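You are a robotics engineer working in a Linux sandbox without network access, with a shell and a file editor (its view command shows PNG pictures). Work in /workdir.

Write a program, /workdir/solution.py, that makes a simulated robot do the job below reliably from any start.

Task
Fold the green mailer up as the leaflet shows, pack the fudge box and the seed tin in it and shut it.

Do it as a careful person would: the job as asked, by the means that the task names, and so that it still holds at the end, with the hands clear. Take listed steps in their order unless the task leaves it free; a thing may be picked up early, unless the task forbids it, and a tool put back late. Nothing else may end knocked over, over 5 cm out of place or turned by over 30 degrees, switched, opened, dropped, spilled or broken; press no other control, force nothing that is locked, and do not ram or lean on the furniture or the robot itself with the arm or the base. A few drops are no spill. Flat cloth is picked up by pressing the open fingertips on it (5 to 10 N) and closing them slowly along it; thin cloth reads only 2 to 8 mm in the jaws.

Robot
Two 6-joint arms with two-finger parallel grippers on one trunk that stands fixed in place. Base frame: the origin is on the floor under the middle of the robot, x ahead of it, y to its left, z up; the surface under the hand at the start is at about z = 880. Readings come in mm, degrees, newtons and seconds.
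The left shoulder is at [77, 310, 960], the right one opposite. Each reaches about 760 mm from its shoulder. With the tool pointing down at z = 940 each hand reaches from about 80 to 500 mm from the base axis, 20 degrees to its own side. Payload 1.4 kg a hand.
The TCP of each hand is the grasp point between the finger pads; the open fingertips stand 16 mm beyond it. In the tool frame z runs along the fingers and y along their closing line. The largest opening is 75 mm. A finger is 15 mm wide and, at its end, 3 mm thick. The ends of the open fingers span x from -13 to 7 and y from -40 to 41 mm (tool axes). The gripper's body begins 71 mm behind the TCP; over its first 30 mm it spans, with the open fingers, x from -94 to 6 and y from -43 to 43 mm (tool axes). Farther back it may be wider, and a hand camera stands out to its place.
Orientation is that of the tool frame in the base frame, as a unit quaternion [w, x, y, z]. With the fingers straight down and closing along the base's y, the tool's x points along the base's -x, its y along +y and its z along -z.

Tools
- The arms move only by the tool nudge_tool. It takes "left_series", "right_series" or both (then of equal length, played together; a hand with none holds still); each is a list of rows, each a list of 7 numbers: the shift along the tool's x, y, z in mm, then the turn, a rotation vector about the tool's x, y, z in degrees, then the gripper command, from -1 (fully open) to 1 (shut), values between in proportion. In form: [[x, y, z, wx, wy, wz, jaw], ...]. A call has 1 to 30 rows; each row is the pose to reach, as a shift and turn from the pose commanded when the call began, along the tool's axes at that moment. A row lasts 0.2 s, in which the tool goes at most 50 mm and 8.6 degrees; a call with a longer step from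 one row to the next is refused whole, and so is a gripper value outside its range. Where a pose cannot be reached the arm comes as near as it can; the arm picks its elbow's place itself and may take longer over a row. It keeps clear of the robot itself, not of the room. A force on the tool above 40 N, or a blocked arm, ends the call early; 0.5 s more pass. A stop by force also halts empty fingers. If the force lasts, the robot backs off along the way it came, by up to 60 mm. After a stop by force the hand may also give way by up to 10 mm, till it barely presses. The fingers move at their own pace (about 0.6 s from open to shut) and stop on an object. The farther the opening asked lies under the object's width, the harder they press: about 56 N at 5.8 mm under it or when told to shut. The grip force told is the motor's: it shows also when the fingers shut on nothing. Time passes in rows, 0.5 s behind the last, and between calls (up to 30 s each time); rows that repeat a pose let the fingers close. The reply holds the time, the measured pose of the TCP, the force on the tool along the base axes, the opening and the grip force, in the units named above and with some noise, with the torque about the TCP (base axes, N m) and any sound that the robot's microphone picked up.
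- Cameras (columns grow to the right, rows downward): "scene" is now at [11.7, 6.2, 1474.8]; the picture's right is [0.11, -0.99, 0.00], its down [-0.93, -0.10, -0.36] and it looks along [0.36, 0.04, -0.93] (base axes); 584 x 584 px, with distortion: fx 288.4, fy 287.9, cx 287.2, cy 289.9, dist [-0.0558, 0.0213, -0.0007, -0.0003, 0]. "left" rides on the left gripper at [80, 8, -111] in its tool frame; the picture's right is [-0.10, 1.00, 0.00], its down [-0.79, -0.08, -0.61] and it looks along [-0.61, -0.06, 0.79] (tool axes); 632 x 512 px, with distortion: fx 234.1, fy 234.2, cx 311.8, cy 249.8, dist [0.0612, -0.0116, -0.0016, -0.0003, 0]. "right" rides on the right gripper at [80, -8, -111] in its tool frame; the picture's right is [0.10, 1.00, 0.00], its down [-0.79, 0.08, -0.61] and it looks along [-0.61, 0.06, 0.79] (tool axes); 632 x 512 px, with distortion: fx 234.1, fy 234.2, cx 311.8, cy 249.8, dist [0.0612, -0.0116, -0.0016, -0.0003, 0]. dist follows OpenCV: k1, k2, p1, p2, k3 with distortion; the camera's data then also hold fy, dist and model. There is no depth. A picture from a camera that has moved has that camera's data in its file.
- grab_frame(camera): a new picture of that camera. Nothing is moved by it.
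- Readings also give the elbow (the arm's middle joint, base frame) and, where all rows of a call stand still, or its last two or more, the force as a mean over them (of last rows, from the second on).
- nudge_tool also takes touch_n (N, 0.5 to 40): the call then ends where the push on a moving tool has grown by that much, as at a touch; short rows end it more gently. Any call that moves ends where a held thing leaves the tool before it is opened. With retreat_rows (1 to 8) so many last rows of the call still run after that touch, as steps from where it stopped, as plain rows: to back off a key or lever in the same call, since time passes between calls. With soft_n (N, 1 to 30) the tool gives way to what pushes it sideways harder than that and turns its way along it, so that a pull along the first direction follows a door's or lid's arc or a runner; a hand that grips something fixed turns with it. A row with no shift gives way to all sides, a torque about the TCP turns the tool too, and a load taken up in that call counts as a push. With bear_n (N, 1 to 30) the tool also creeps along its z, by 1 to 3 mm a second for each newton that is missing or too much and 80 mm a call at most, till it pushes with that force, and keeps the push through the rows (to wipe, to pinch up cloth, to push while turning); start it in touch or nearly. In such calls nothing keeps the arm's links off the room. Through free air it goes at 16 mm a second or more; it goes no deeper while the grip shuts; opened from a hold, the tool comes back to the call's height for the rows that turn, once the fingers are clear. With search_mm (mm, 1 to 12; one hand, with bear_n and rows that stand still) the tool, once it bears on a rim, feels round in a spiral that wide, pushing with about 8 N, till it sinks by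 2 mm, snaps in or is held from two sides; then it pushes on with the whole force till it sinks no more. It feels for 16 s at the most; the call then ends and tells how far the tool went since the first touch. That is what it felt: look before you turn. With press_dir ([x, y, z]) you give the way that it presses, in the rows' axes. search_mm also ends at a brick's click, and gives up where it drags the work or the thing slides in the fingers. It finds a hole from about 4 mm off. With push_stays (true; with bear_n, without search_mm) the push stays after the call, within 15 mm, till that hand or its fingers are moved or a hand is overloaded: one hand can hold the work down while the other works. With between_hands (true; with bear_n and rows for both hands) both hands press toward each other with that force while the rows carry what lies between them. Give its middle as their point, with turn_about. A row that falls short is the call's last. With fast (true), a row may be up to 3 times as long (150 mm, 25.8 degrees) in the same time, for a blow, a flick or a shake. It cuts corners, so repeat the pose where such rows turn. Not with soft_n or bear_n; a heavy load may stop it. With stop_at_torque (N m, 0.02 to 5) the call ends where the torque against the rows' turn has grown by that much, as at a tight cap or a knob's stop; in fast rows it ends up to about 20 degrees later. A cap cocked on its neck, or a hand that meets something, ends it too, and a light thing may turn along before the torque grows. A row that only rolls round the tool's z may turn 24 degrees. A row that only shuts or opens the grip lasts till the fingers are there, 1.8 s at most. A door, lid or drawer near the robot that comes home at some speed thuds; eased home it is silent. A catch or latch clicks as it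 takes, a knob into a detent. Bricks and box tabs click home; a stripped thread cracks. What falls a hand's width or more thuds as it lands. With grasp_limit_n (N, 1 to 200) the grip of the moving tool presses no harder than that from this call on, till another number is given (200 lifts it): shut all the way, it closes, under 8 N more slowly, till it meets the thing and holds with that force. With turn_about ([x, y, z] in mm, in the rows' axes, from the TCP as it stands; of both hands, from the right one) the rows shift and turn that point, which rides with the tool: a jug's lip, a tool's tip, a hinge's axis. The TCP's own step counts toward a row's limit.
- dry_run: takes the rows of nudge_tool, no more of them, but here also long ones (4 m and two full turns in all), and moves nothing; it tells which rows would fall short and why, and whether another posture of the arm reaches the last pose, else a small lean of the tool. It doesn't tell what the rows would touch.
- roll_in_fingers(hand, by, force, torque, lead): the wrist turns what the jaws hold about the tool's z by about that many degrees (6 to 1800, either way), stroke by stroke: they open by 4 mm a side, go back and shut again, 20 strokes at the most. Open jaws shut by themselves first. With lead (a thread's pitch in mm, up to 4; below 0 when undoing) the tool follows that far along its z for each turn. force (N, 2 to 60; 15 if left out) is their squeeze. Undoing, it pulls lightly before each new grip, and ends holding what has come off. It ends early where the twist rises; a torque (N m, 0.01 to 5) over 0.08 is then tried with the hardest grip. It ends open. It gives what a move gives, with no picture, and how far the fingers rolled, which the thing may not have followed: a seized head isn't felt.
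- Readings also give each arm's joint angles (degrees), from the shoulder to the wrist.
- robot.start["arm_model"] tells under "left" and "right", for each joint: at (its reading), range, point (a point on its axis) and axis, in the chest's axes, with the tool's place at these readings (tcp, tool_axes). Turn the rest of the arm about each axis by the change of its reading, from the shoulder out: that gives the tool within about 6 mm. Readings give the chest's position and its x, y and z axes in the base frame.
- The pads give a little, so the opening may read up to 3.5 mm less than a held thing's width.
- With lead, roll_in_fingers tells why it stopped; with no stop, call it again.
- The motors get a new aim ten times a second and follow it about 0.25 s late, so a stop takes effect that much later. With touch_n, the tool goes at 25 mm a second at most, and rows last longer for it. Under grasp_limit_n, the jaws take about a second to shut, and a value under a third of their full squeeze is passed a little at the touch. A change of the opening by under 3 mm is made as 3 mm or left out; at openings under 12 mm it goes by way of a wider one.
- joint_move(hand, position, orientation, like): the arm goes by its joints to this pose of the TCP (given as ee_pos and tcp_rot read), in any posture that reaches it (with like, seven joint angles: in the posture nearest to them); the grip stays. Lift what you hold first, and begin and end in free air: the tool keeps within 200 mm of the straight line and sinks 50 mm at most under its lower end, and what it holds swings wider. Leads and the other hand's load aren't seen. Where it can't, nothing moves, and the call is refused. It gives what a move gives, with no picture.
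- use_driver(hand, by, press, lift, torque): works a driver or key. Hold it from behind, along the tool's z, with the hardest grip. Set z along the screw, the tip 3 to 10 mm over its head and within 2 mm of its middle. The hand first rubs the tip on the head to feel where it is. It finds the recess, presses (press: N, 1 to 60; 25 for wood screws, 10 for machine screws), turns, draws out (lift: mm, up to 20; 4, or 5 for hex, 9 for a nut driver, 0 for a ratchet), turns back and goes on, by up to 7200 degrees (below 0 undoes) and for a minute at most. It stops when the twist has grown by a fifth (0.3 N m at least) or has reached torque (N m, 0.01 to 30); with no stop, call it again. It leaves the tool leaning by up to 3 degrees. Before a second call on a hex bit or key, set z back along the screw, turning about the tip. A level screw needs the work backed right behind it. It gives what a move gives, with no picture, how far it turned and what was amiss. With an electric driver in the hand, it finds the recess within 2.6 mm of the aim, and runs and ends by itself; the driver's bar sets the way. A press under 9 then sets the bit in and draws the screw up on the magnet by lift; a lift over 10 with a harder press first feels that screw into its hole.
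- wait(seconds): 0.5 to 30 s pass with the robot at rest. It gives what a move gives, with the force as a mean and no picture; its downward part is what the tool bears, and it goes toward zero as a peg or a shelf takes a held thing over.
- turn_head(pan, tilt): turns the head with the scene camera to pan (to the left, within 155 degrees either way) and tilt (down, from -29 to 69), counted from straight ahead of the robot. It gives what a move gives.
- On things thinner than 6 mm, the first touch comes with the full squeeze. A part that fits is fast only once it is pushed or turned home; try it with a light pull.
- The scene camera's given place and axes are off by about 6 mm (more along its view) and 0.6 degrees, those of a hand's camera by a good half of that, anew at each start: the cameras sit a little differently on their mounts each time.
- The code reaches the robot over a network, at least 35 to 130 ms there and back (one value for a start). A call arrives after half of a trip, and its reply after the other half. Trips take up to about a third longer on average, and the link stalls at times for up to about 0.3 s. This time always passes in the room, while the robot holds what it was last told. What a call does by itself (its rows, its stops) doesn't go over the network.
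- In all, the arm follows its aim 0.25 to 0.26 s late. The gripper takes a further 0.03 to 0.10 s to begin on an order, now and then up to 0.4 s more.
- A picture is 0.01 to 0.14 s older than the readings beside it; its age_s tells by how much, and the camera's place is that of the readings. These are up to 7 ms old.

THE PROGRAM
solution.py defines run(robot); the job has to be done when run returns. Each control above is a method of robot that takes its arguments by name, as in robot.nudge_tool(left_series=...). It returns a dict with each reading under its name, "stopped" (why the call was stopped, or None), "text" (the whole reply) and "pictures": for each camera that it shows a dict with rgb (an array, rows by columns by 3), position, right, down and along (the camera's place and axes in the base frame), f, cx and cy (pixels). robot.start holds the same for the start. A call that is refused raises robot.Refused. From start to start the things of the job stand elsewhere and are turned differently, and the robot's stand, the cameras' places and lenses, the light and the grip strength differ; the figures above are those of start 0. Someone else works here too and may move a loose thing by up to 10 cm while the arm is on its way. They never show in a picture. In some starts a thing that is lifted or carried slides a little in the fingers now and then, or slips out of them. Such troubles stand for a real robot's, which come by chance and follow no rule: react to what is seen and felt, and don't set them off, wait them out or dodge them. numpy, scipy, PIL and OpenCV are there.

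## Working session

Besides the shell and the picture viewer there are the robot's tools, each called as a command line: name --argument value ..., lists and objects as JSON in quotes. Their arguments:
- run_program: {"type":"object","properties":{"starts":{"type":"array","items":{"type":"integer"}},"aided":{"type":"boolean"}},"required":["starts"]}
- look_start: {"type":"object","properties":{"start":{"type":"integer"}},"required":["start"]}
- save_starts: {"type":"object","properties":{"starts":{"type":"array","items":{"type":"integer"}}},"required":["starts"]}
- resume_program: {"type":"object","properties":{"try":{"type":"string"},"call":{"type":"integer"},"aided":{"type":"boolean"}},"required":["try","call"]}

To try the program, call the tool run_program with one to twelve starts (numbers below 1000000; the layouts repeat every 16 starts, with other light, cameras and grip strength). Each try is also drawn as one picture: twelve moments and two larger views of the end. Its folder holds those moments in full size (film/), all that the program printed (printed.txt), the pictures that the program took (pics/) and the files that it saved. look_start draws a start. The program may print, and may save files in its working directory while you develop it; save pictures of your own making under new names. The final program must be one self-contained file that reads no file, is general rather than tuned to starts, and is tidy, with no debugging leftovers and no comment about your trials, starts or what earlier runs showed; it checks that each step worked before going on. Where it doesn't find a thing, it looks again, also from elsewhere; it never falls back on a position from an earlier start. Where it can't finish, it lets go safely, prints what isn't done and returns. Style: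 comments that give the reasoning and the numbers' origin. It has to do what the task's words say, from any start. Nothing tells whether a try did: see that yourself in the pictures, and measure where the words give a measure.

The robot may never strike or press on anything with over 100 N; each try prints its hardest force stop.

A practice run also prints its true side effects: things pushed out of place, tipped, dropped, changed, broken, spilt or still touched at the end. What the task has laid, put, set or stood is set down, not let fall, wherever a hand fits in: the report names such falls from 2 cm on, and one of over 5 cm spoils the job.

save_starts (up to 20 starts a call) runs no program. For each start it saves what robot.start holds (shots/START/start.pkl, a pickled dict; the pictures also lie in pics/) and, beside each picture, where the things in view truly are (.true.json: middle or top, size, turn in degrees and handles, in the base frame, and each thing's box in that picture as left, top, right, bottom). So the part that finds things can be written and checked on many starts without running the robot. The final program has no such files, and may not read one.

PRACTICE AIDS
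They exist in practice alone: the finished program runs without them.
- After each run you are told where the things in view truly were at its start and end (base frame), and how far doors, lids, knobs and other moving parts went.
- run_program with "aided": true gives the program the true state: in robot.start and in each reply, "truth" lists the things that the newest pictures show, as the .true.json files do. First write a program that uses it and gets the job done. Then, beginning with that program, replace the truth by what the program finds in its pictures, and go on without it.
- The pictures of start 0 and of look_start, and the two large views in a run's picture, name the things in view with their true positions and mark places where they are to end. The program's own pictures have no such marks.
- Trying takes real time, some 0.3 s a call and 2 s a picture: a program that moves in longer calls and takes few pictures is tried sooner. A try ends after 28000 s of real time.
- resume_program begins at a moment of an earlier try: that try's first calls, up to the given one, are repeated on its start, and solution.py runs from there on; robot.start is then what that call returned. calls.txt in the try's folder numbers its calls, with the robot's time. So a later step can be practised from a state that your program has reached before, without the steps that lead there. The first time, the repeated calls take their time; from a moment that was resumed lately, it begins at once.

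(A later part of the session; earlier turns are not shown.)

run_program --starts '[16,17,18,19,20,22,23,26,27,29,30,31]' --aided true

```text
start 16: the program ran to its end; ended at 481 s after 322 calls; force stops 0; side effects: none; picture: runs/066_start16/film.png
truly, at the start (base frame, mm): green mailer middle [352.0, 92.0, 741.0], turned -75.0 degrees; fudge box middle [465.0, -227.0, 759.0], turned 94.0 degrees; green mailer inside top [356.0, 93.0, 743.0], turned -75.0 degrees; seed tin middle [565.0, -226.0, 758.0], turned 87.0 degrees; coffee bean beaker middle [390.0, -600.0, 920.0], turned 90.0 degrees; green mailer front wall middle [257.0, 68.0, 741.0], turned to 0.0 degrees (shut 90.0, open 0.0); green mailer left outer wall middle [317.0, 229.0, 741.0], turned to 0.0 degrees (shut 90.0, open 0.0); green mailer back wall middle [448.0, 117.0, 741.0], turned to -0.0 degrees (shut 90.0, open 0.0); green mailer left front ear middle [224.0, 198.0, 741.0], turned to -0.0 degrees (shut 90.0, open 0.0); green mailer right outer wall middle [388.0, -44.0, 741.0], turned to 0.0 degrees (shut 90.0, open 0.0); green mailer right front ear middle [291.0, -63.0, 741.0], turned to -0.0 degrees (shut 90.0, open 0.0); green mailer left wall top middle [308.0, 264.0, 741.0], turned to 0.0 degrees (shut 90.0, open 0.0); green mailer left back ear middle [413.0, 247.0, 741.0], turned to 0.0 degrees (shut 90.0, open 0.0); green mailer right wall top middle [397.0, -79.0, 741.0], turned to 0.0 degrees (shut 90.0, open 0.0); green mailer right back ear middle [481.0, -14.0, 741.0], turned to 0.0 degrees (shut 90.0, open 0.0); sponge middle [535.0, -505.0, 896.0]
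truly, at the end (base frame, mm): green mailer middle [389.0, 70.0, 741.0], turned -93.0 degrees; green mailer left wall top middle [395.0, 175.0, 807.0], turned to 81.4 degrees (shut 90.0, open 0.0); green mailer right wall top middle [383.0, -35.0, 807.0], turned to 81.3 degrees (shut 90.0, open 0.0); green mailer left outer wall middle [395.0, 179.0, 774.0], turned to 89.6 degrees (shut 90.0, open 0.0); green mailer right outer wall middle [382.0, -38.0, 774.0], turned to 89.6 degrees (shut 90.0, open 0.0); green mailer left inner wall middle [395.0, 172.0, 775.0], turned to 97.9 degrees (shut 90.0, open 0.0); green mailer right inner wall middle [383.0, -31.0, 776.0], turned to 98.0 degrees (shut 90.0, open 0.0); green mailer right lid wing middle [383.0, -21.0, 780.0], turned to 103.2 degrees (shut 90.0, open 0.0); gift board middle [515.0, -227.0, 744.0], turned 91.0 degrees; green mailer lid middle [389.0, 70.0, 804.0], turned to 90.9 degrees (shut 90.0, open 0.0); green mailer front wall middle [322.0, 74.0, 774.0], turned to 89.2 degrees (shut 90.0, open 0.0); green mailer tuck flap middle [325.0, 74.0, 773.0], turned to 88.8 degrees (shut 90.0, open 0.0); green mailer back wall middle [455.0, 67.0, 774.0], turned to 91.2 degrees (shut 90.0, open 0.0); sponge middle [535.0, -505.0, 896.0]
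truly, parts that move: green mailer front wall turns from 90 (shut) to 0 (open) degrees: 0 at the start, 0 to 154.6 on the way, 89.2 at the end; green mailer left outer wall turns from 90 (shut) to 0 (open) degrees: 0 at the start, 0 to 90.4 on the way, 89.6 at the end; green mailer back wall turns from 90 (shut) to 0 (open) degrees: -0 at the start, -0 to 91.2 on the way, 91.2 at the end; green mailer left front ear turns from 90 (shut) to 0 (open) degrees: -0 at the start, -57 to 172 on the way, 89.6 at the end; green mailer right outer wall turns from 90 (shut) to 0 (open) degrees: 0 at the start, 0 to 91 on the way, 89.6 at the end; green mailer right front ear turns from 90 (shut) to 0 (open) degrees: -0 at the start, -57 to 157.1 on the way, 89.6 at the end; green mailer left wall top turns from 90 (shut) to 0 (open) degrees: 0 at the start, 0 to 98.7 on the way, 81.4 at the end; green mailer left back ear turns from 90 (shut) to 0 (open) degrees: 0 at the start, -1 to 157.7 on the way, 89.6 at the end

start 17: the program ran to its end; ended at 430 s after 294 calls; force stops 1, the hardest at 40 N; side effects: none; picture: runs/066_start17/film.png
truly, at the start (base frame, mm): green mailer middle [369.0, 151.0, 741.0], turned -92.0 degrees; fudge box middle [481.0, -165.0, 759.0], turned -50.0 degrees; green mailer inside top [373.0, 151.0, 743.0], turned -92.0 degrees; seed tin middle [401.0, -225.0, 758.0], turned -57.0 degrees; coffee bean beaker middle [390.0, -600.0, 920.0], turned 90.0 degrees; sponge middle [535.0, -505.0, 896.0]; green mailer front wall middle [270.0, 154.0, 741.0], turned to 0.0 degrees (shut 90.0, open 0.0); green mailer left front ear middle [275.0, 289.0, 741.0], turned to -0.0 degrees (shut 90.0, open 0.0); green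 mailer right front ear middle [268.0, 19.0, 741.0], turned to -0.0 degrees (shut 90.0, open 0.0); green mailer left outer wall middle [373.0, 292.0, 741.0], turned to 0.0 degrees (shut 90.0, open 0.0); green mailer right outer wall middle [365.0, 10.0, 741.0], turned to 0.0 degrees (shut 90.0, open 0.0); green mailer back wall middle [468.0, 149.0, 741.0], turned to -0.0 degrees (shut 90.0, open 0.0); green mailer left wall top middle [374.0, 328.0, 741.0], turned to 0.0 degrees (shut 90.0, open 0.0); green mailer right wall top middle [364.0, -25.0, 741.0], turned to 0.0 degrees (shut 90.0, open 0.0); green mailer left back ear middle [470.0, 283.0, 741.0], turned to 0.0 degrees (shut 90.0, open 0.0); green mailer left inner wall middle [375.0, 363.0, 741.0], turned to 0.0 degrees (shut 90.0, open 0.0)
truly, at the end (base frame, mm): green mailer middle [388.0, 63.0, 741.0], turned -92.0 degrees; fudge box middle [391.0, 94.0, 753.0], turned -2.0 degrees; green mailer inside top [392.0, 63.0, 743.0], turned -92.0 degrees; seed tin middle [401.0, -225.0, 758.0], turned -57.0 degrees; green mailer right lid wing middle [455.0, -60.0, 873.0], turned to 0.1 degrees (shut 90.0, open 0.0); green mailer left lid wing middle [467.0, 182.0, 873.0], turned to -9.1 degrees (shut 90.0, open 0.0); green mailer left wall top middle [392.0, 169.0, 807.0], turned to 80.4 degrees (shut 90.0, open 0.0); green mailer right wall top middle [385.0, -42.0, 807.0], turned to 81.8 degrees (shut 90.0, open 0.0); green mailer left front ear middle [355.0, 170.0, 773.0], turned to 89.6 degrees (shut 90.0, open 0.0); green mailer left outer wall middle [392.0, 172.0, 774.0], turned to 89.6 degrees (shut 90.0, open 0.0); green mailer left inner wall middle [392.0, 165.0, 776.0], turned to 98.9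 degrees (shut 90.0, open 0.0); green mailer right back ear middle [422.0, -43.0, 773.0], turned to 89.6 degrees (shut 90.0, open 0.0); green mailer right outer wall middle [385.0, -45.0, 774.0], turned to 89.6 degrees (shut 90.0, open 0.0); gift board middle [441.0, -195.0, 744.0], turned -53.0 degrees; green mailer right inner wall middle [385.0, -38.0, 775.0], turned to 97.5 degrees (shut 90.0, open 0.0); green mailer left back ear middle [429.0, 167.0, 773.0], turned to 89.6 degrees (shut 90.0, open 0.0)
truly, parts that move: green mailer front wall turns from 90 (shut) to 0 (open) degrees: 0 at the start, 0 to 147.3 on the way, 89 at the end; green mailer left front ear turns from 90 (shut) to 0 (open) degrees: -0 at the start, -28.6 to 172 on the way, 89.6 at the end; green mailer right front ear turns from 90 (shut) to 0 (open) degrees: -0 at the start, -28.6 to 156.3 on the way, 89.6 at the end; green mailer left outer wall turns from 90 (shut) to 0 (open) degrees: 0 at the start, 0 to 90.4 on the way, 89.6 at the end; green mailer right outer wall turns from 90 (shut) to 0 (open) degrees: 0 at the start, 0 to 90.5 on the way, 89.6 at the end; green mailer back wall turns from 90 (shut) to 0 (open) degrees: -0 at the start, -0 to 88.9 on the way, 88.9 at the end; green mailer left wall top turns from 90 (shut) to 0 (open) degrees: 0 at the start, 0 to 98.9 on the way, 80.4 at the end; green mailer right wall top turns from 90 (shut) to 0 (open) degrees: 0 at the start, -0.6 to 99 on the way, 81.8 at the end
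lock the right side: stopped in row 2 (right hand): the force on the tool passed its limit at 40 N (the readings are from after the stop); the commanded pose is now the measured one
pack the fudge box: the fudge box does not lie still
pack the fudge box: the fudge box does not lie still

start 18: the program ran to its end; ended at 472 s after 325 calls; force stops 0; side effects: none; picture: runs/066_start18/film.png
truly, at the start (base frame, mm): green mailer middle [428.0, 110.0, 741.0], turned -31.0 degrees; fudge box middle [400.0, -291.0, 759.0], turned 65.0 degrees; green mailer inside top [430.0, 114.0, 743.0], turned -31.0 degrees; seed tin middle [488.0, -338.0, 758.0], turned 58.0 degrees; green mailer left front ear middle [262.0, 97.0, 741.0], turned to -0.0 degrees (shut 90.0, open 0.0); green mailer left outer wall middle [307.0, 184.0, 741.0], turned to 0.0 degrees (shut 90.0, open 0.0); green mailer left wall top middle [277.0, 203.0, 741.0], turned to 0.0 degrees (shut 90.0, open 0.0); green mailer front wall middle [376.0, 26.0, 741.0], turned to 0.0 degrees (shut 90.0, open 0.0); green mailer left inner wall middle [247.0, 221.0, 741.0], turned to 0.0 degrees (shut 90.0, open 0.0); green mailer left back ear middle [364.0, 264.0, 741.0], turned to 0.0 degrees (shut 90.0, open 0.0); green mailer back wall middle [479.0, 195.0, 741.0], turned to -0.0 degrees (shut 90.0, open 0.0); gift board middle [444.0, -314.0, 744.0], turned 62.0 degrees; green mailer right front ear middle [492.0, -43.0, 741.0], turned to -0.0 degrees (shut 90.0, open 0.0); green mailer right outer wall middle [548.0, 37.0, 741.0], turned to 0.0 degrees (shut 90.0, open 0.0); green mailer left lid wing middle [427.0, 342.0, 741.0], turned to 0.0 degrees (shut 90.0, open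 0.0); green mailer lid middle [530.0, 278.0, 741.0], turned to 0.0 degrees (shut 90.0, open 0.0)
truly, at the end (base frame, mm): green mailer middle [390.0, 68.0, 741.0], turned -94.0 degrees; green mailer left wall top middle [398.0, 173.0, 807.0], turned to 80.2 degrees (shut 90.0, open 0.0); green mailer right wall top middle [382.0, -37.0, 807.0], turned to 81.0 degrees (shut 90.0, open 0.0); green mailer left outer wall middle [398.0, 176.0, 774.0], turned to 89.7 degrees (shut 90.0, open 0.0); green mailer left inner wall middle [398.0, 169.0, 776.0], turned to 99.1 degrees (shut 90.0, open 0.0); green mailer right outer wall middle [382.0, -40.0, 774.0], turned to 89.6 degrees (shut 90.0, open 0.0); green mailer right inner wall middle [382.0, -33.0, 776.0], turned to 98.3 degrees (shut 90.0, open 0.0); green mailer right lid wing middle [383.0, -23.0, 780.0], turned to 103.2 degrees (shut 90.0, open 0.0); green mailer lid middle [390.0, 68.0, 804.0], turned to 90.9 degrees (shut 90.0, open 0.0); green mailer front wall middle [323.0, 74.0, 774.0], turned to 89.2 degrees (shut 90.0, open 0.0); gift board middle [444.0, -314.0, 744.0], turned 62.0 degrees; green mailer tuck flap middle [326.0, 73.0, 773.0], turned to 88.8 degrees (shut 90.0, open 0.0); green mailer back wall middle [456.0, 63.0, 774.0], turned to 91.2 degrees (shut 90.0, open 0.0)
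truly, parts that move: green mailer left front ear turns from 90 (shut) to 0 (open) degrees: -0 at the start, -48.4 to 172 on the way, 89.6 at the end; green mailer left outer wall turns from 90 (shut) to 0 (open) degrees: 0 at the start, 0 to 90.4 on the way, 89.7 at the end; green mailer left wall top turns from 90 (shut) to 0 (open) degrees: 0 at the start, 0 to 99 on the way, 80.2 at the end; green mailer front wall turns from 90 (shut) to 0 (open) degrees: 0 at the start, 0 to 152.2 on the way, 89.2 at the end; green mailer left inner wall turns from 90 (shut) to 0 (open) degrees: 0 at the start, 0 to 108.9 on the way, 99.1 at the end; green mailer left back ear turns from 90 (shut) to 0 (open) degrees: 0 at the start, -1.2 to 160.7 on the way, 89.6 at the end; green mailer back wall turns from 90 (shut) to 0 (open) degrees: -0 at the start, -0 to 91.2 on the way, 91.2 at the end; green mailer right front ear turns from 90 (shut) to 0 (open) degrees: -0 at the start, -44.7 to 155.7 on the way, 89.6 at the end

start 19: the program ran to its end; ended at 138 s after 105 calls; force stops 0; side effects: none; picture: runs/066_start19/film.png
truly, at the start (base frame, mm): green mailer middle [331.0, 84.0, 741.0], turned -59.0 degrees; fudge box middle [416.0, -285.0, 759.0], turned 120.0 degrees; green mailer inside top [335.0, 86.0, 743.0], turned -59.0 degrees; seed tin middle [505.0, -240.0, 758.0], turned 113.0 degrees; coffee bean beaker middle [340.0, -650.0, 920.0], turned 90.0 degrees; sponge middle [485.0, -555.0, 896.0]; green mailer front wall middle [247.0, 33.0, 741.0], turned to 0.0 degrees (shut 90.0, open 0.0); green mailer left front ear middle [178.0, 149.0, 741.0], turned to -0.0 degrees (shut 90.0, open 0.0); green mailer left outer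 wall middle [258.0, 204.0, 741.0], turned to 0.0 degrees (shut 90.0, open 0.0); green mailer left wall top middle [240.0, 235.0, 741.0], turned to 0.0 degrees (shut 90.0, open 0.0); green mailer back wall middle [416.0, 135.0, 741.0], turned to -0.0 degrees (shut 90.0, open 0.0); green mailer left inner wall middle [221.0, 265.0, 741.0], turned to 0.0 degrees (shut 90.0, open 0.0); green mailer left back ear middle [345.0, 250.0, 741.0], turned to 0.0 degrees (shut 90.0, open 0.0); green mailer right front ear middle [318.0, -82.0, 741.0], turned to -0.0 degrees (shut 90.0, open 0.0); green mailer right outer wall middle [404.0, -37.0, 741.0], turned to 0.0 degrees (shut 90.0, open 0.0); green mailer right wall top middle [423.0, -67.0, 741.0], turned to 0.0 degrees (shut 90.0, open 0.0)
truly, at the end (base frame, mm): green mailer middle [335.0, 81.0, 742.0], turned -59.0 degrees; fudge box middle [416.0, -285.0, 759.0], turned 120.0 degrees; green mailer inside top [338.0, 83.0, 743.0], turned -59.0 degrees; seed tin middle [505.0, -240.0, 758.0], turned 113.0 degrees; green mailer right front ear middle [321.0, -86.0, 742.0], turned to 0.0 degrees (shut 90.0, open 0.0); green mailer right inner wall middle [445.0, -100.0, 742.0], turned to -0.0 degrees (shut 90.0, open 0.0); green mailer right wall top middle [427.0, -70.0, 742.0], turned to -0.1 degrees (shut 90.0, open 0.0); green mailer right outer wall middle [408.0, -40.0, 742.0], turned to 0.1 degrees (shut 90.0, open 0.0); green mailer left wall top middle [242.0, 231.0, 742.0], turned to -0.0 degrees (shut 90.0, open 0.0); green mailer left outer wall middle [261.0, 201.0, 742.0], turned to 0.0 degrees (shut 90.0, open 0.0); green mailer left inner wall middle [224.0, 262.0, 742.0], turned to 0.0 degrees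 (shut 90.0, open 0.0); green mailer left back ear middle [348.0, 247.0, 742.0], turned to 0.0 degrees (shut 90.0, open 0.0); gift board middle [460.0, -263.0, 744.0], turned 117.0 degrees; green mailer left front ear middle [181.0, 145.0, 743.0], turned to 0.7 degrees (shut 90.0, open 0.0); green mailer right back ear middle [488.0, 16.0, 742.0], turned to 0.0 degrees (shut 90.0, open 0.0); green mailer front wall middle [250.0, 29.0, 742.0], turned to -0.2 degrees (shut 90.0, open 0.0)
truly, parts that move: green mailer front wall turns from 90 (shut) to 0 (open) degrees: 0 at the start, -0.5 to 0 on the way, -0.2 at the end; green mailer left front ear turns from 90 (shut) to 0 (open) degrees: -0 at the start, -0 to 0.7 on the way, 0.7 at the end; green mailer left outer wall turns from 90 (shut) to 0 (open) degrees: 0 at the start, 0 to 0.1 on the way, 0 at the end; green mailer left wall top turns from 90 (shut) to 0 (open) degrees: 0 at the start, -0.1 to 0 on the way, -0 at the end; green mailer back wall turns from 90 (shut) to 0 (open) degrees: -0 at the start, -0 to 0.6 on the way, 0.4 at the end; green mailer left inner wall turns from 90 (shut) to 0 (open) degrees: 0 at the start, 0 to 0 on the way, 0 at the end; green mailer left back ear turns from 90 (shut) to 0 (open) degrees: 0 at the start, 0 to 0 on the way, 0 at the end; green mailer right front ear turns from 90 (shut) to 0 (open) degrees: -0 at the start, -0.2 to -0 on the way, 0 at the end
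raise the front wall: the finger has slipped off the edge
raise the front wall: the finger has slipped off the edge
raise the front wall: the finger has slipped off the edge

start 20: the program ran to its end; ended at 166 s after 123 calls; force stops 0; side effects: none; picture: runs/066_start20/film.png
truly, at the start (base frame, mm): green mailer middle [484.0, 166.0, 741.0], turned -62.0 degrees; fudge box middle [507.0, -293.0, 759.0], turned 24.0 degrees; green mailer inside top [487.0, 168.0, 743.0], turned -62.0 degrees; seed tin middle [543.0, -386.0, 758.0], turned 17.0 degrees; coffee bean beaker middle [440.0, -700.0, 920.0], turned 90.0 degrees; green mailer left inner wall middle [385.0, 353.0, 741.0], turned to 0.0 degrees (shut 90.0, open 0.0); green mailer left wall top middle [401.0, 322.0, 741.0], turned to 0.0 degrees (shut 90.0, open 0.0); sponge middle [585.0, -605.0, 896.0]; green mailer left outer wall middle [418.0, 290.0, 741.0], turned to 0.0 degrees (shut 90.0, open 0.0); green mailer left back ear middle [507.0, 331.0, 741.0], turned to 0.0 degrees (shut 90.0, open 0.0); green mailer left front ear middle [335.0, 239.0, 741.0], turned to -0.0 degrees (shut 90.0, open 0.0); green mailer left lid wing middle [602.0, 365.0, 741.0], turned to 0.0 degrees (shut 90.0, open 0.0); gift board middle [525.0, -340.0, 744.0], turned 21.0 degrees; green mailer back wall middle [572.0, 212.0, 741.0], turned to -0.0 degrees (shut 90.0, open 0.0); green mailer front wall middle [397.0, 120.0, 741.0], turned to 0.0 degrees (shut 90.0, open 0.0); green mailer lid middle [658.0, 257.0, 741.0], turned to 0.0 degrees (shut 90.0, open 0.0)
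truly, at the end (base frame, mm): green mailer middle [507.0, 170.0, 755.0], turned -63.0 degrees; fudge box middle [507.0, -293.0, 759.0], turned 24.0 degrees; green mailer inside top [511.0, 172.0, 756.0], turned -63.0 degrees; seed tin middle [543.0, -386.0, 758.0], turned 17.0 degrees; green mailer right front ear middle [484.0, 6.0, 775.0], turned to -0.0 degrees (shut 90.0, open 0.0); green mailer right inner wall middle [605.0, -18.0, 757.0], turned to -0.0 degrees (shut 90.0, open 0.0); green mailer right wall top middle [588.0, 13.0, 756.0], turned to -0.0 degrees (shut 90.0, open 0.0); green mailer left wall top middle [426.0, 327.0, 756.0], turned to -0.0 degrees (shut 90.0, open 0.0); green mailer left outer wall middle [442.0, 295.0, 755.0], turned to 1.0 degrees (shut 90.0, open 0.0); green mailer right outer wall middle [572.0, 45.0, 755.0], turned to 1.0 degrees (shut 90.0, open 0.0); green mailer left inner wall middle [410.0, 359.0, 757.0], turned to -0.0 degrees (shut 90.0, open 0.0); green mailer left front ear middle [360.0, 246.0, 775.0], turned to -0.0 degrees (shut 90.0, open 0.0); green mailer left back ear middle [530.0, 334.0, 742.0], turned to 0.0 degrees (shut 90.0, open 0.0); green mailer front wall middle [421.0, 126.0, 775.0], turned to 1.1 degrees (shut 90.0, open 0.0); green mailer right back ear middle [654.0, 95.0, 742.0], turned to 0.0 degrees (shut 90.0, open 0.0); green mailer back wall middle [594.0, 215.0, 742.0], turned to 11.4 degrees (shut 90.0, open 0.0)
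truly, parts that move: green mailer left inner wall turns from 90 (shut) to 0 (open) degrees: 0 at the start, 0 to 0 on the way, -0 at the end; green mailer left wall top turns from 90 (shut) to 0 (open) degrees: 0 at the start, 0 to 0 on the way, -0 at the end; green mailer left outer wall turns from 90 (shut) to 0 (open) degrees: 0 at the start, 0 to 3.5 on the way, 1 at the end; green mailer left back ear turns from 90 (shut) to 0 (open) degrees: 0 at the start, 0 to 0 on the way, 0 at the end; green mailer left front ear turns from 90 (shut) to 0 (open) degrees: -0 at the start, -0 to -0 on the way, -0 at the end; green mailer left lid wing turns from 90 (shut) to 0 (open) degrees: 0 at the start, 0 to 0 on the way, 0 at the end; green mailer back wall turns from 90 (shut) to 0 (open) degrees: -0 at the start, -0 to 38.3 on the way, 11.4 at the end; green mailer front wall turns from 90 (shut) to 0 (open) degrees: 0 at the start, 0 to 5.3 on the way, 1.1 at the end
raise the front wall: the finger has slipped off the edge
raise the front wall: the finger has slipped off the edge
raise the front wall: the finger has slipped off the edge

start 22: the program ran to its end; ended at 482 s after 338 calls; force stops 0; side effects: none; picture: runs/066_start22/film.png
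truly, at the start (base frame, mm): green mailer middle [430.0, 118.0, 741.0], turned -112.0 degrees; fudge box middle [493.0, -296.0, 759.0], turned -76.0 degrees; green mailer inside top [434.0, 117.0, 743.0], turned -112.0 degrees; seed tin middle [395.0, -315.0, 758.0], turned -83.0 degrees; coffee bean beaker middle [440.0, -700.0, 920.0], turned 90.0 degrees; green mailer front wall middle [339.0, 156.0, 741.0], turned to 0.0 degrees (shut 90.0, open 0.0); green mailer right front ear middle [288.0, 31.0, 741.0], turned to -0.0 degrees (shut 90.0, open 0.0); green mailer right outer wall middle [376.0, -12.0, 741.0], turned to 0.0 degrees (shut 90.0, open 0.0); green mailer right wall top middle [363.0, -45.0, 741.0], turned to 0.0 degrees (shut 90.0, open 0.0); green mailer right inner wall middle [349.0, -78.0, 741.0], turned to 0.0 degrees (shut 90.0, open 0.0); green mailer left front ear middle [391.0, 280.0, 741.0], turned to -0.0 degrees (shut 90.0, open 0.0); green mailer back wall middle [522.0, 80.0, 741.0], turned to -0.0 degrees (shut 90.0, open 0.0); green mailer right back ear middle [469.0, -44.0, 741.0], turned to 0.0 degrees (shut 90.0, open 0.0); sponge middle [585.0, -605.0, 896.0]; green mailer left outer wall middle [484.0, 249.0, 741.0], turned to 0.0 degrees (shut 90.0, open 0.0); green mailer left wall top middle [498.0, 282.0, 741.0], turned to 0.0 degrees (shut 90.0, open 0.0)
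truly, at the end (base frame, mm): green mailer middle [384.0, 60.0, 741.0], turned -90.0 degrees; fudge box middle [382.0, 92.0, 753.0], turned 0.0 degrees; green mailer inside top [388.0, 60.0, 743.0], turned -90.0 degrees; seed tin middle [395.0, -315.0, 758.0], turned -83.0 degrees; green mailer right lid wing middle [455.0, -61.0, 873.0], turned to 0.0 degrees (shut 90.0, open 0.0); green mailer left lid wing middle [457.0, 181.0, 873.0], turned to -5.0 degrees (shut 90.0, open 0.0); green mailer left wall top middle [384.0, 165.0, 807.0], turned to 80.3 degrees (shut 90.0, open 0.0); green mailer right wall top middle [384.0, -45.0, 807.0], turned to 80.8 degrees (shut 90.0, open 0.0); green mailer left front ear middle [347.0, 165.0, 773.0], turned to 89.6 degrees (shut 90.0, open 0.0); green mailer left outer wall middle [384.0, 168.0, 774.0], turned to 89.6 degrees (shut 90.0, open 0.0); green mailer left inner wall middle [384.0, 161.0, 776.0], turned to 99.0 degrees (shut 90.0, open 0.0); green mailer right outer wall middle [384.0, -49.0, 774.0], turned to 89.6 degrees (shut 90.0, open 0.0); green mailer right back ear middle [422.0, -45.0, 773.0], turned to 89.6 degrees (shut 90.0, open 0.0); green mailer right inner wall middle [384.0, -41.0, 776.0], turned to 98.5 degrees (shut 90.0, open 0.0); green mailer left back ear middle [421.0, 165.0, 773.0], turned to 89.6 degrees (shut 90.0, open 0.0); green mailer tuck flap middle [460.0, 60.0, 965.0], turned to -1.3 degrees (shut 90.0, open 0.0)
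truly, parts that move: green mailer front wall turns from 90 (shut) to 0 (open) degrees: 0 at the start, 0 to 152 on the way, 88.9 at the end; green mailer right front ear turns from 90 (shut) to 0 (open) degrees: -0 at the start, -47.8 to 156.4 on the way, 89.6 at the end; green mailer right outer wall turns from 90 (shut) to 0 (open) degrees: 0 at the start, 0 to 90.7 on the way, 89.6 at the end; green mailer right wall top turns from 90 (shut) to 0 (open) degrees: 0 at the start, -0.6 to 99.3 on the way, 80.8 at the end; green mailer right inner wall turns from 90 (shut) to 0 (open) degrees: 0 at the start, 0 to 106.5 on the way, 98.5 at the end; green mailer left front ear turns from 90 (shut) to 0 (open) degrees: -0 at the start, -44.8 to 168.7 on the way, 89.6 at the end; green mailer back wall turns from 90 (shut) to 0 (open) degrees: -0 at the start, -0 to 88.9 on the way, 88.9 at the end; green mailer right back ear turns from 90 (shut) to 0 (open) degrees: 0 at the start, -1.6 to 161.1 on the way, 89.6 at the end
pack the fudge box: the fudge box does not lie still
pack the fudge box: the fudge box does not lie still

start 23: the program ran to its end; ended at 181 s after 126 calls; force stops 0; side effects: none; picture: runs/066_start23/film.png
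truly, at the start (base frame, mm): green mailer middle [334.0, 149.0, 741.0], turned -77.0 degrees; fudge box middle [591.0, -39.0, 759.0], turned 18.0 degrees; green mailer inside top [338.0, 150.0, 743.0], turned -77.0 degrees; seed tin middle [616.0, -136.0, 758.0], turned 11.0 degrees; green mailer left back ear middle [398.0, 303.0, 741.0], turned to 0.0 degrees (shut 90.0, open 0.0); green mailer left outer wall middle [302.0, 286.0, 741.0], turned to 0.0 degrees (shut 90.0, open 0.0); green mailer back wall middle [431.0, 172.0, 741.0], turned to -0.0 degrees (shut 90.0, open 0.0); green mailer left wall top middle [294.0, 321.0, 741.0], turned to 0.0 degrees (shut 90.0, open 0.0); green mailer left inner wall middle [286.0, 356.0, 741.0], turned to 0.0 degrees (shut 90.0, open 0.0); green mailer left lid wing middle [499.0, 313.0, 741.0], turned to 0.0 degrees (shut 90.0, open 0.0); green mailer left front ear middle [208.0, 258.0, 741.0], turned to -0.0 degrees (shut 90.0, open 0.0); green mailer lid middle [526.0, 194.0, 741.0], turned to 0.0 degrees (shut 90.0, open 0.0); green mailer front wall middle [238.0, 127.0, 741.0], turned to 0.0 degrees (shut 90.0, open 0.0); green mailer right back ear middle [460.0, 40.0, 741.0], turned to 0.0 degrees (shut 90.0, open 0.0); green mailer right outer wall middle [367.0, 12.0, 741.0], turned to 0.0 degrees (shut 90.0, open 0.0); green mailer tuck flap middle [617.0, 216.0, 741.0], turned to -0.0 degrees (shut 90.0, open 0.0)
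truly, at the end (base frame, mm): green mailer middle [351.0, 127.0, 742.0], turned -76.0 degrees; fudge box middle [591.0, -39.0, 759.0], turned 18.0 degrees; green mailer inside top [355.0, 128.0, 743.0], turned -76.0 degrees; seed tin middle [616.0, -136.0, 758.0], turned 11.0 degrees; green mailer right front ear middle [313.0, -22.0, 772.0], turned to -8.1 degrees (shut 90.0, open 0.0); green mailer left inner wall middle [298.0, 332.0, 742.0], turned to 0.0 degrees (shut 90.0, open 0.0); green mailer left wall top middle [307.0, 298.0, 742.0], turned to 0.0 degrees (shut 90.0, open 0.0); green mailer right inner wall middle [404.0, -79.0, 742.0], turned to 0.2 degrees (shut 90.0, open 0.0); green mailer left front ear middle [245.0, 239.0, 772.0], turned to -8.1 degrees (shut 90.0, open 0.0); green mailer right wall top middle [395.0, -44.0, 742.0], turned to -0.2 degrees (shut 90.0, open 0.0); green mailer left outer wall middle [316.0, 263.0, 742.0], turned to 0.0 degrees (shut 90.0, open 0.0); green mailer right outer wall middle [386.0, -10.0, 742.0], turned to 0.0 degrees (shut 90.0, open 0.0); green mailer left back ear middle [409.0, 281.0, 755.0], turned to 0.0 degrees (shut 90.0, open 0.0); green mailer right back ear middle [476.0, 20.0, 756.0], turned to 0.1 degrees (shut 90.0, open 0.0); green mailer left lid wing middle [497.0, 289.0, 805.0], turned to 13.6 degrees (shut 90.0, open 0.0); green mailer right lid wing middle [560.0, 55.0, 800.0], turned to 0.1 degrees (shut 90.0, open 0.0)
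truly, parts that move: green mailer left back ear turns from 90 (shut) to 0 (open) degrees: 0 at the start, 0 to 0 on the way, 0 at the end; green mailer left outer wall turns from 90 (shut) to 0 (open) degrees: 0 at the start, 0 to 3.4 on the way, 0 at the end; green mailer back wall turns from 90 (shut) to 0 (open) degrees: -0 at the start, -0 to 74.7 on the way, 26.6 at the end; green mailer left wall top turns from 90 (shut) to 0 (open) degrees: 0 at the start, 0 to 0 on the way, 0 at the end; green mailer left inner wall turns from 90 (shut) to 0 (open) degrees: 0 at the start, 0 to 0 on the way, 0 at the end; green mailer left lid wing turns from 90 (shut) to 0 (open) degrees: 0 at the start, 0 to 24 on the way, 13.6 at the end; green mailer left front ear turns from 90 (shut) to 0 (open) degrees: -0 at the start, -21.8 to -0 on the way, -8.1 at the end; green mailer lid turns from 90 (shut) to 0 (open) degrees: 0 at the start, -0.8 to 6.7 on the way, -0.2 at the end
raise the back wall: the left hand cannot reach
raise the back wall: the left hand cannot reach
raise the back wall: the left hand cannot reach

start 26: the program ran to its end; ended at 476 s after 321 calls; force stops 0; side effects: none; picture: runs/066_start26/film.png
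truly, at the start (base frame, mm): green mailer middle [365.0, 118.0, 741.0], turned -105.0 degrees; fudge box middle [465.0, -172.0, 759.0], turned -11.0 degrees; green mailer inside top [369.0, 117.0, 743.0], turned -105.0 degrees; seed tin middle [441.0, -269.0, 758.0], turned -18.0 degrees; green mailer front wall middle [270.0, 143.0, 741.0], turned to 0.0 degrees (shut 90.0, open 0.0); green mailer right outer wall middle [330.0, -18.0, 741.0], turned to 0.0 degrees (shut 90.0, open 0.0); green mailer right front ear middle [237.0, 12.0, 741.0], turned to -0.0 degrees (shut 90.0, open 0.0); green mailer back wall middle [461.0, 93.0, 741.0], turned to -0.0 degrees (shut 90.0, open 0.0); green mailer right wall top middle [320.0, -53.0, 741.0], turned to 0.0 degrees (shut 90.0, open 0.0); gift board middle [453.0, -221.0, 744.0], turned -14.0 degrees; green mailer right inner wall middle [311.0, -87.0, 741.0], turned to 0.0 degrees (shut 90.0, open 0.0); green mailer right back ear middle [426.0, -37.0, 741.0], turned to 0.0 degrees (shut 90.0, open 0.0); green mailer left outer wall middle [401.0, 255.0, 741.0], turned to 0.0 degrees (shut 90.0, open 0.0); green mailer left front ear middle [305.0, 273.0, 741.0], turned to -0.0 degrees (shut 90.0, open 0.0); green mailer left wall top middle [410.0, 289.0, 741.0], turned to 0.0 degrees (shut 90.0, open 0.0); green mailer left back ear middle [494.0, 224.0, 741.0], turned to 0.0 degrees (shut 90.0, open 0.0)
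truly, at the end (base frame, mm): green mailer middle [389.0, 67.0, 741.0], turned -95.0 degrees; green mailer left wall top middle [398.0, 171.0, 807.0], turned to 80.6 degrees (shut 90.0, open 0.0); green mailer right wall top middle [379.0, -38.0, 807.0], turned to 81.4 degrees (shut 90.0, open 0.0); green mailer left outer wall middle [398.0, 175.0, 774.0], turned to 89.7 degrees (shut 90.0, open 0.0); green mailer right outer wall middle [379.0, -41.0, 774.0], turned to 89.6 degrees (shut 90.0, open 0.0); green mailer left inner wall middle [398.0, 168.0, 776.0], turned to 98.7 degrees (shut 90.0, open 0.0); green mailer right inner wall middle [380.0, -34.0, 775.0], turned to 97.9 degrees (shut 90.0, open 0.0); green mailer right lid wing middle [380.0, -24.0, 780.0], turned to 103.2 degrees (shut 90.0, open 0.0); gift board middle [453.0, -222.0, 744.0], turned -14.0 degrees; green mailer lid middle [389.0, 67.0, 804.0], turned to 90.9 degrees (shut 90.0, open 0.0); green mailer front wall middle [322.0, 73.0, 774.0], turned to 89.2 degrees (shut 90.0, open 0.0); green mailer tuck flap middle [325.0, 72.0, 773.0], turned to 88.7 degrees (shut 90.0, open 0.0); green mailer back wall middle [454.0, 61.0, 774.0], turned to 91.1 degrees (shut 90.0, open 0.0); sponge middle [585.0, -505.0, 896.0]
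truly, parts that move: green mailer front wall turns from 90 (shut) to 0 (open) degrees: 0 at the start, 0 to 152.7 on the way, 89.2 at the end; green mailer right outer wall turns from 90 (shut) to 0 (open) degrees: 0 at the start, -0.7 to 90.4 on the way, 89.6 at the end; green mailer right front ear turns from 90 (shut) to 0 (open) degrees: -0 at the start, -50.4 to 156.7 on the way, 89.6 at the end; green mailer back wall turns from 90 (shut) to 0 (open) degrees: -0 at the start, -0 to 91.2 on the way, 91.1 at the end; green mailer right wall top turns from 90 (shut) to 0 (open) degrees: 0 at the start, -0.6 to 99.2 on the way, 81.4 at the end; green mailer right inner wall turns from 90 (shut) to 0 (open) degrees: 0 at the start, 0 to 105.5 on the way, 97.9 at the end; green mailer right back ear turns from 90 (shut) to 0 (open) degrees: 0 at the start, -1.3 to 162.7 on the way, 89.6 at the end; green mailer left outer wall turns from 90 (shut) to 0 (open) degrees: 0 at the start, 0 to 90.4 on the way, 89.7 at the end

start 27: the program ran to its end; ended at 425 s after 290 calls; force stops 0; side effects: none; picture: runs/066_start27/film.png
truly, at the start (base frame, mm): green mailer middle [336.0, 166.0, 741.0], turned -106.0 degrees; fudge box middle [569.0, -320.0, 759.0], turned -125.0 degrees; green mailer inside top [340.0, 165.0, 743.0], turned -106.0 degrees; seed tin middle [490.0, -259.0, 758.0], turned -132.0 degrees; green mailer right outer wall middle [298.0, 30.0, 741.0], turned to 0.0 degrees (shut 90.0, open 0.0); green mailer right wall top middle [288.0, -4.0, 741.0], turned to 0.0 degrees (shut 90.0, open 0.0); green mailer right back ear middle [393.0, 9.0, 741.0], turned to 0.0 degrees (shut 90.0, open 0.0); green mailer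 back wall middle [432.0, 139.0, 741.0], turned to -0.0 degrees (shut 90.0, open 0.0); green mailer right front ear middle [205.0, 63.0, 741.0], turned to -0.0 degrees (shut 90.0, open 0.0); green mailer front wall middle [241.0, 193.0, 741.0], turned to 0.0 degrees (shut 90.0, open 0.0); green mailer right inner wall middle [278.0, -38.0, 741.0], turned to 0.0 degrees (shut 90.0, open 0.0); coffee bean beaker middle [390.0, -700.0, 920.0], turned 90.0 degrees; green mailer right lid wing middle [493.0, -5.0, 741.0], turned to 0.0 degrees (shut 90.0, open 0.0); green mailer lid middle [525.0, 112.0, 741.0], turned to 0.0 degrees (shut 90.0, open 0.0); green mailer left outer wall middle [375.0, 302.0, 741.0], turned to 0.0 degrees (shut 90.0, open 0.0); green mailer left back ear middle [467.0, 269.0, 741.0], turned to 0.0 degrees (shut 90.0, open 0.0)
truly, at the end (base frame, mm): green mailer middle [387.0, 56.0, 741.0], turned -90.0 degrees; fudge box middle [394.0, 87.0, 753.0], turned -180.0 degrees; green mailer inside top [391.0, 56.0, 743.0], turned -90.0 degrees; seed tin middle [490.0, -259.0, 758.0], turned -132.0 degrees; green mailer right lid wing middle [457.0, -66.0, 873.0], turned to 0.0 degrees (shut 90.0, open 0.0); green mailer left lid wing middle [458.0, 177.0, 873.0], turned to -4.6 degrees (shut 90.0, open 0.0); green mailer left wall top middle [387.0, 161.0, 807.0], turned to 80.5 degrees (shut 90.0, open 0.0); green mailer right wall top middle [387.0, -49.0, 807.0], turned to 81.8 degrees (shut 90.0, open 0.0); green mailer left front ear middle [350.0, 161.0, 773.0], turned to 89.6 degrees (shut 90.0, open 0.0); green mailer left outer wall middle [387.0, 164.0, 774.0], turned to 89.6 degrees (shut 90.0, open 0.0); green mailer left inner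 wall middle [387.0, 157.0, 776.0], turned to 98.8 degrees (shut 90.0, open 0.0); green mailer right outer wall middle [387.0, -53.0, 774.0], turned to 89.6 degrees (shut 90.0, open 0.0); green mailer right back ear middle [424.0, -49.0, 773.0], turned to 89.6 degrees (shut 90.0, open 0.0); green mailer right inner wall middle [387.0, -46.0, 775.0], turned to 97.5 degrees (shut 90.0, open 0.0); green mailer left back ear middle [424.0, 161.0, 773.0], turned to 89.6 degrees (shut 90.0, open 0.0); green mailer tuck flap middle [460.0, 56.0, 965.0], turned to -0.8 degrees (shut 90.0, open 0.0)
truly, parts that move: green mailer right outer wall turns from 90 (shut) to 0 (open) degrees: 0 at the start, 0 to 90.6 on the way, 89.6 at the end; green mailer right wall top turns from 90 (shut) to 0 (open) degrees: 0 at the start, -0.5 to 99.4 on the way, 81.8 at the end; green mailer right back ear turns from 90 (shut) to 0 (open) degrees: 0 at the start, -1.4 to 163.2 on the way, 89.6 at the end; green mailer back wall turns from 90 (shut) to 0 (open) degrees: -0 at the start, -0 to 89.1 on the way, 89.1 at the end; green mailer right front ear turns from 90 (shut) to 0 (open) degrees: -0 at the start, -43.7 to 155.6 on the way, 89.6 at the end; green mailer front wall turns from 90 (shut) to 0 (open) degrees: 0 at the start, 0 to 150.9 on the way, 89.2 at the end; green mailer right inner wall turns from 90 (shut) to 0 (open) degrees: 0 at the start, 0 to 106.6 on the way, 97.5 at the end; green mailer right lid wing turns from 90 (shut) to 0 (open) degrees: 0 at the start, 0 to 0 on the way, 0 at the end

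start 29: the program ran to its end; ended at 468 s after 327 calls; force stops 0; side effects: none; picture: runs/066_start29/film.png
truly, at the start (base frame, mm): green mailer middle [466.0, 216.0, 741.0], turned -88.0 degrees; fudge box middle [380.0, -174.0, 759.0], turned 16.0 degrees; green mailer inside top [470.0, 217.0, 743.0], turned -88.0 degrees; seed tin middle [402.0, -271.0, 758.0], turned 9.0 degrees; gift board middle [391.0, -222.0, 744.0], turned 13.0 degrees; green mailer front wall middle [367.0, 213.0, 741.0], turned to 0.0 degrees (shut 90.0, open 0.0); green mailer left front ear middle [363.0, 347.0, 741.0], turned to -0.0 degrees (shut 90.0, open 0.0); green mailer right front ear middle [373.0, 78.0, 741.0], turned to -0.0 degrees (shut 90.0, open 0.0); green mailer right inner wall middle [474.0, 4.0, 741.0], turned to 0.0 degrees (shut 90.0, open 0.0); green mailer right wall top middle [473.0, 40.0, 741.0], turned to 0.0 degrees (shut 90.0, open 0.0); green mailer left outer wall middle [460.0, 357.0, 741.0], turned to 0.0 degrees (shut 90.0, open 0.0); green mailer right outer wall middle [471.0, 75.0, 741.0], turned to 0.0 degrees (shut 90.0, open 0.0); green mailer left wall top middle [459.0, 393.0, 741.0], turned to 0.0 degrees (shut 90.0, open 0.0); green mailer back wall middle [565.0, 220.0, 741.0], turned to -0.0 degrees (shut 90.0, open 0.0); green mailer left inner wall middle [458.0, 428.0, 741.0], turned to 0.0 degrees (shut 90.0, open 0.0); green mailer left back ear middle [558.0, 355.0, 741.0], turned to 0.0 degrees (shut 90.0, open 0.0)
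truly, at the end (base frame, mm): green mailer middle [392.0, 73.0, 741.0], turned -97.0 degrees; green mailer left wall top middle [405.0, 177.0, 807.0], turned to 80.4 degrees (shut 90.0, open 0.0); green mailer right wall top middle [380.0, -31.0, 807.0], turned to 81.2 degrees (shut 90.0, open 0.0); green mailer left outer wall middle [406.0, 181.0, 774.0], turned to 89.7 degrees (shut 90.0, open 0.0); green mailer left inner wall middle [405.0, 174.0, 776.0], turned to 98.9 degrees (shut 90.0, open 0.0); green mailer right outer wall middle [379.0, -35.0, 774.0], turned to 89.6 degrees (shut 90.0, open 0.0); green mailer right inner wall middle [380.0, -28.0, 776.0], turned to 98.1 degrees (shut 90.0, open 0.0); green mailer right lid wing middle [381.0, -18.0, 780.0], turned to 103.2 degrees (shut 90.0, open 0.0); gift board middle [391.0, -222.0, 744.0], turned 13.0 degrees; green mailer lid middle [393.0, 73.0, 804.0], turned to 90.9 degrees (shut 90.0, open 0.0); green mailer front wall middle [326.0, 81.0, 774.0], turned to 89.2 degrees (shut 90.0, open 0.0); green mailer tuck flap middle [329.0, 81.0, 773.0], turned to 88.8 degrees (shut 90.0, open 0.0); green mailer back wall middle [458.0, 65.0, 774.0], turned to 91.2 degrees (shut 90.0, open 0.0); sponge middle [585.0, -505.0, 896.0]
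truly, parts that move: green mailer front wall turns from 90 (shut) to 0 (open) degrees: 0 at the start, 0 to 154.6 on the way, 89.2 at the end; green mailer left front ear turns from 90 (shut) to 0 (open) degrees: -0 at the start, -56.8 to 172 on the way, 89.6 at the end; green mailer right front ear turns from 90 (shut) to 0 (open) degrees: -0 at the start, -56.8 to 156.4 on the way, 89.6 at the end; green mailer right inner wall turns from 90 (shut) to 0 (open) degrees: 0 at the start, 0 to 109.6 on the way, 98.1 at the end; green mailer right wall top turns from 90 (shut) to 0 (open) degrees: 0 at the start, -0.6 to 99.3 on the way, 81.2 at the end; green mailer left outer wall turns from 90 (shut) to 0 (open) degrees: 0 at the start, 0 to 90.4 on the way, 89.7 at the end; green mailer right outer wall turns from 90 (shut) to 0 (open) degrees: 0 at the start, -0.1 to 90.4 on the way, 89.6 at the end; green mailer left wall top turns from 90 (shut) to 0 (open) degrees: 0 at the start, 0 to 99.1 on the way, 80.4 at the end

start 30: the program ran to its end; ended at 400 s after 285 calls; force stops 0; side effects: none; picture: runs/066_start30/film.png
truly, at the start (base frame, mm): green mailer middle [367.0, 2.0, 741.0], turned -93.0 degrees; fudge box middle [516.0, -264.0, 759.0], turned 18.0 degrees; green mailer inside top [371.0, 1.0, 743.0], turned -93.0 degrees; seed tin middle [542.0, -361.0, 758.0], turned 11.0 degrees; coffee bean beaker middle [440.0, -700.0, 920.0], turned 90.0 degrees; green mailer front wall middle [268.0, 7.0, 741.0], turned to 0.0 degrees (shut 90.0, open 0.0); green mailer left front ear middle [277.0, 142.0, 741.0], turned to -0.0 degrees (shut 90.0, open 0.0); green mailer left outer wall middle [375.0, 142.0, 741.0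], turned to 0.0 degrees (shut 90.0, open 0.0); green mailer left wall top middle [377.0, 178.0, 741.0], turned to 0.0 degrees (shut 90.0, open 0.0); green mailer left inner wall middle [379.0, 213.0, 741.0], turned to 0.0 degrees (shut 90.0, open 0.0); green mailer right front ear middle [262.0, -127.0, 741.0], turned to -0.0 degrees (shut 90.0, open 0.0); sponge middle [585.0, -605.0, 896.0]; green mailer back wall middle [466.0, -4.0, 741.0], turned to -0.0 degrees (shut 90.0, open 0.0); green mailer left back ear middle [472.0, 131.0, 741.0], turned to 0.0 degrees (shut 90.0, open 0.0); green mailer right outer wall middle [359.0, -139.0, 741.0], turned to 0.0 degrees (shut 90.0, open 0.0); green mailer right wall top middle [357.0, -175.0, 741.0], turned to 0.0 degrees (shut 90.0, open 0.0)
truly, at the end (base frame, mm): green mailer middle [384.0, 54.0, 741.0], turned -89.0 degrees; fudge box middle [395.0, 85.0, 753.0], turned 1.0 degrees; green mailer inside top [388.0, 54.0, 743.0], turned -89.0 degrees; seed tin middle [542.0, -361.0, 758.0], turned 11.0 degrees; green mailer right lid wing middle [456.0, -67.0, 873.0], turned to 0.0 degrees (shut 90.0, open 0.0); green mailer left lid wing middle [454.0, 176.0, 873.0], turned to -3.2 degrees (shut 90.0, open 0.0); green mailer left wall top middle [382.0, 159.0, 807.0], turned to 80.5 degrees (shut 90.0, open 0.0); green mailer right wall top middle [385.0, -52.0, 807.0], turned to 81.0 degrees (shut 90.0, open 0.0); green mailer left front ear middle [345.0, 158.0, 773.0], turned to 89.6 degrees (shut 90.0, open 0.0); green mailer left outer wall middle [382.0, 162.0, 774.0], turned to 89.6 degrees (shut 90.0, open 0.0); green mailer left inner wall middle [382.0, 155.0, 776.0], turned to 98.8 degrees (shut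 90.0, open 0.0); green mailer right outer wall middle [385.0, -55.0, 774.0], turned to 89.6 degrees (shut 90.0, open 0.0); green mailer right back ear middle [422.0, -51.0, 773.0], turned to 89.6 degrees (shut 90.0, open 0.0); green mailer right inner wall middle [385.0, -48.0, 776.0], turned to 98.3 degrees (shut 90.0, open 0.0); green mailer left back ear middle [419.0, 159.0, 773.0], turned to 89.6 degrees (shut 90.0, open 0.0); green mailer tuck flap middle [459.0, 55.0, 965.0], turned to -1.2 degrees (shut 90.0, open 0.0)
truly, parts that move: green mailer front wall turns from 90 (shut) to 0 (open) degrees: 0 at the start, 0 to 147.6 on the way, 89.1 at the end; green mailer left front ear turns from 90 (shut) to 0 (open) degrees: -0 at the start, -30 to 171.9 on the way, 89.6 at the end; green mailer left outer wall turns from 90 (shut) to 0 (open) degrees: 0 at the start, 0 to 90.4 on the way, 89.6 at the end; green mailer left wall top turns from 90 (shut) to 0 (open) degrees: 0 at the start, 0 to 99.2 on the way, 80.5 at the end; green mailer left inner wall turns from 90 (shut) to 0 (open) degrees: 0 at the start, 0 to 108.9 on the way, 98.8 at the end; green mailer right front ear turns from 90 (shut) to 0 (open) degrees: -0 at the start, -30 to 157.7 on the way, 89.6 at the end; green mailer back wall turns from 90 (shut) to 0 (open) degrees: -0 at the start, -0 to 89 on the way, 89 at the end; green mailer left back ear turns from 90 (shut) to 0 (open) degrees: 0 at the start, -1.8 to 161 on the way, 89.6 at the end
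pack the fudge box: the fudge box is not to be seen

start 31: the program ran to its end; ended at 408 s after 285 calls; force stops 0; side effects: none; picture: runs/066_start31/film.png
truly, at the start (base frame, mm): green mailer middle [346.0, 95.0, 741.0], turned -83.0 degrees; fudge box middle [601.0, -256.0, 759.0], turned -129.0 degrees; green mailer inside top [350.0, 96.0, 743.0], turned -83.0 degrees; seed tin middle [527.0, -189.0, 758.0], turned -136.0 degrees; coffee bean beaker middle [440.0, -600.0, 920.0], turned 90.0 degrees; sponge middle [585.0, -505.0, 896.0]; green mailer left inner wall middle [320.0, 306.0, 741.0], turned to 0.0 degrees (shut 90.0, open 0.0); green mailer left wall top middle [324.0, 271.0, 741.0], turned to 0.0 degrees (shut 90.0, open 0.0); green mailer left outer wall middle [329.0, 235.0, 741.0], turned to 0.0 degrees (shut 90.0, open 0.0); green mailer left front ear middle [232.0, 217.0, 741.0], turned to -0.0 degrees (shut 90.0, open 0.0); green mailer left back ear middle [426.0, 241.0, 741.0], turned to 0.0 degrees (shut 90.0, open 0.0); green mailer left lid wing middle [527.0, 240.0, 741.0], turned to 0.0 degrees (shut 90.0, open 0.0); green mailer front wall middle [248.0, 83.0, 741.0], turned to 0.0 degrees (shut 90.0, open 0.0)
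truly, at the end (base frame, mm): green mailer middle [385.0, 56.0, 741.0], turned -90.0 degrees; fudge box middle [397.0, 90.0, 753.0], turned -179.0 degrees; green mailer inside top [389.0, 56.0, 743.0], turned -90.0 degrees; seed tin middle [527.0, -189.0, 758.0], turned -136.0 degrees; green mailer right lid wing middle [455.0, -65.0, 873.0], turned to 0.1 degrees (shut 90.0, open 0.0); green mailer left lid wing middle [458.0, 178.0, 873.0], turned to -6.6 degrees (shut 90.0, open 0.0); green mailer left wall top middle [385.0, 162.0, 807.0], turned to 80.5 degrees (shut 90.0, open 0.0); green mailer right wall top middle [385.0, -49.0, 807.0], turned to 81.3 degrees (shut 90.0, open 0.0); green mailer left front ear middle [348.0, 162.0, 773.0], turned to 89.6 degrees (shut 90.0, open 0.0); green mailer left outer wall middle [385.0, 165.0, 774.0], turned to 89.6 degrees (shut 90.0, open 0.0); green mailer left inner wall middle [385.0, 158.0, 776.0], turned to 98.8 degrees (shut 90.0, open 0.0); green mailer right outer wall middle [385.0, -52.0, 774.0], turned to 89.6 degrees (shut 90.0, open 0.0); green mailer right back ear middle [422.0, -49.0, 773.0], turned to 89.6 degrees (shut 90.0, open 0.0); green mailer right inner wall middle [385.0, -45.0, 776.0], turned to 98.0 degrees (shut 90.0, open 0.0); green mailer left back ear middle [422.0, 162.0, 773.0], turned to 89.6 degrees (shut 90.0, open 0.0); green mailer tuck flap middle [459.0, 56.0, 965.0], turned to -0.6 degrees (shut 90.0, open 0.0)
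truly, parts that move: green mailer left inner wall turns from 90 (shut) to 0 (open) degrees: 0 at the start, 0 to 109.8 on the way, 98.8 at the end; green mailer left wall top turns from 90 (shut) to 0 (open) degrees: 0 at the start, 0 to 98.9 on the way, 80.5 at the end; green mailer left outer wall turns from 90 (shut) to 0 (open) degrees: 0 at the start, -0.2 to 90.4 on the way, 89.6 at the end; green mailer left front ear turns from 90 (shut) to 0 (open) degrees: -0 at the start, -7.2 to 169.8 on the way, 89.6 at the end; green mailer left back ear turns from 90 (shut) to 0 (open) degrees: 0 at the start, -1.3 to 162.5 on the way, 89.6 at the end; green mailer left lid wing turns from 90 (shut) to 0 (open) degrees: 0 at the start, -25.9 to 23.4 on the way, -6.6 at the end; green mailer front wall turns from 90 (shut) to 0 (open) degrees: 0 at the start, 0 to 143.8 on the way, 89.1 at the end; green mailer right inner wall turns from 90 (shut) to 0 (open) degrees: 0 at the start, 0 to 109.3 on the way, 98 at the end
pack the fudge box: the fudge box is not to be seen
```

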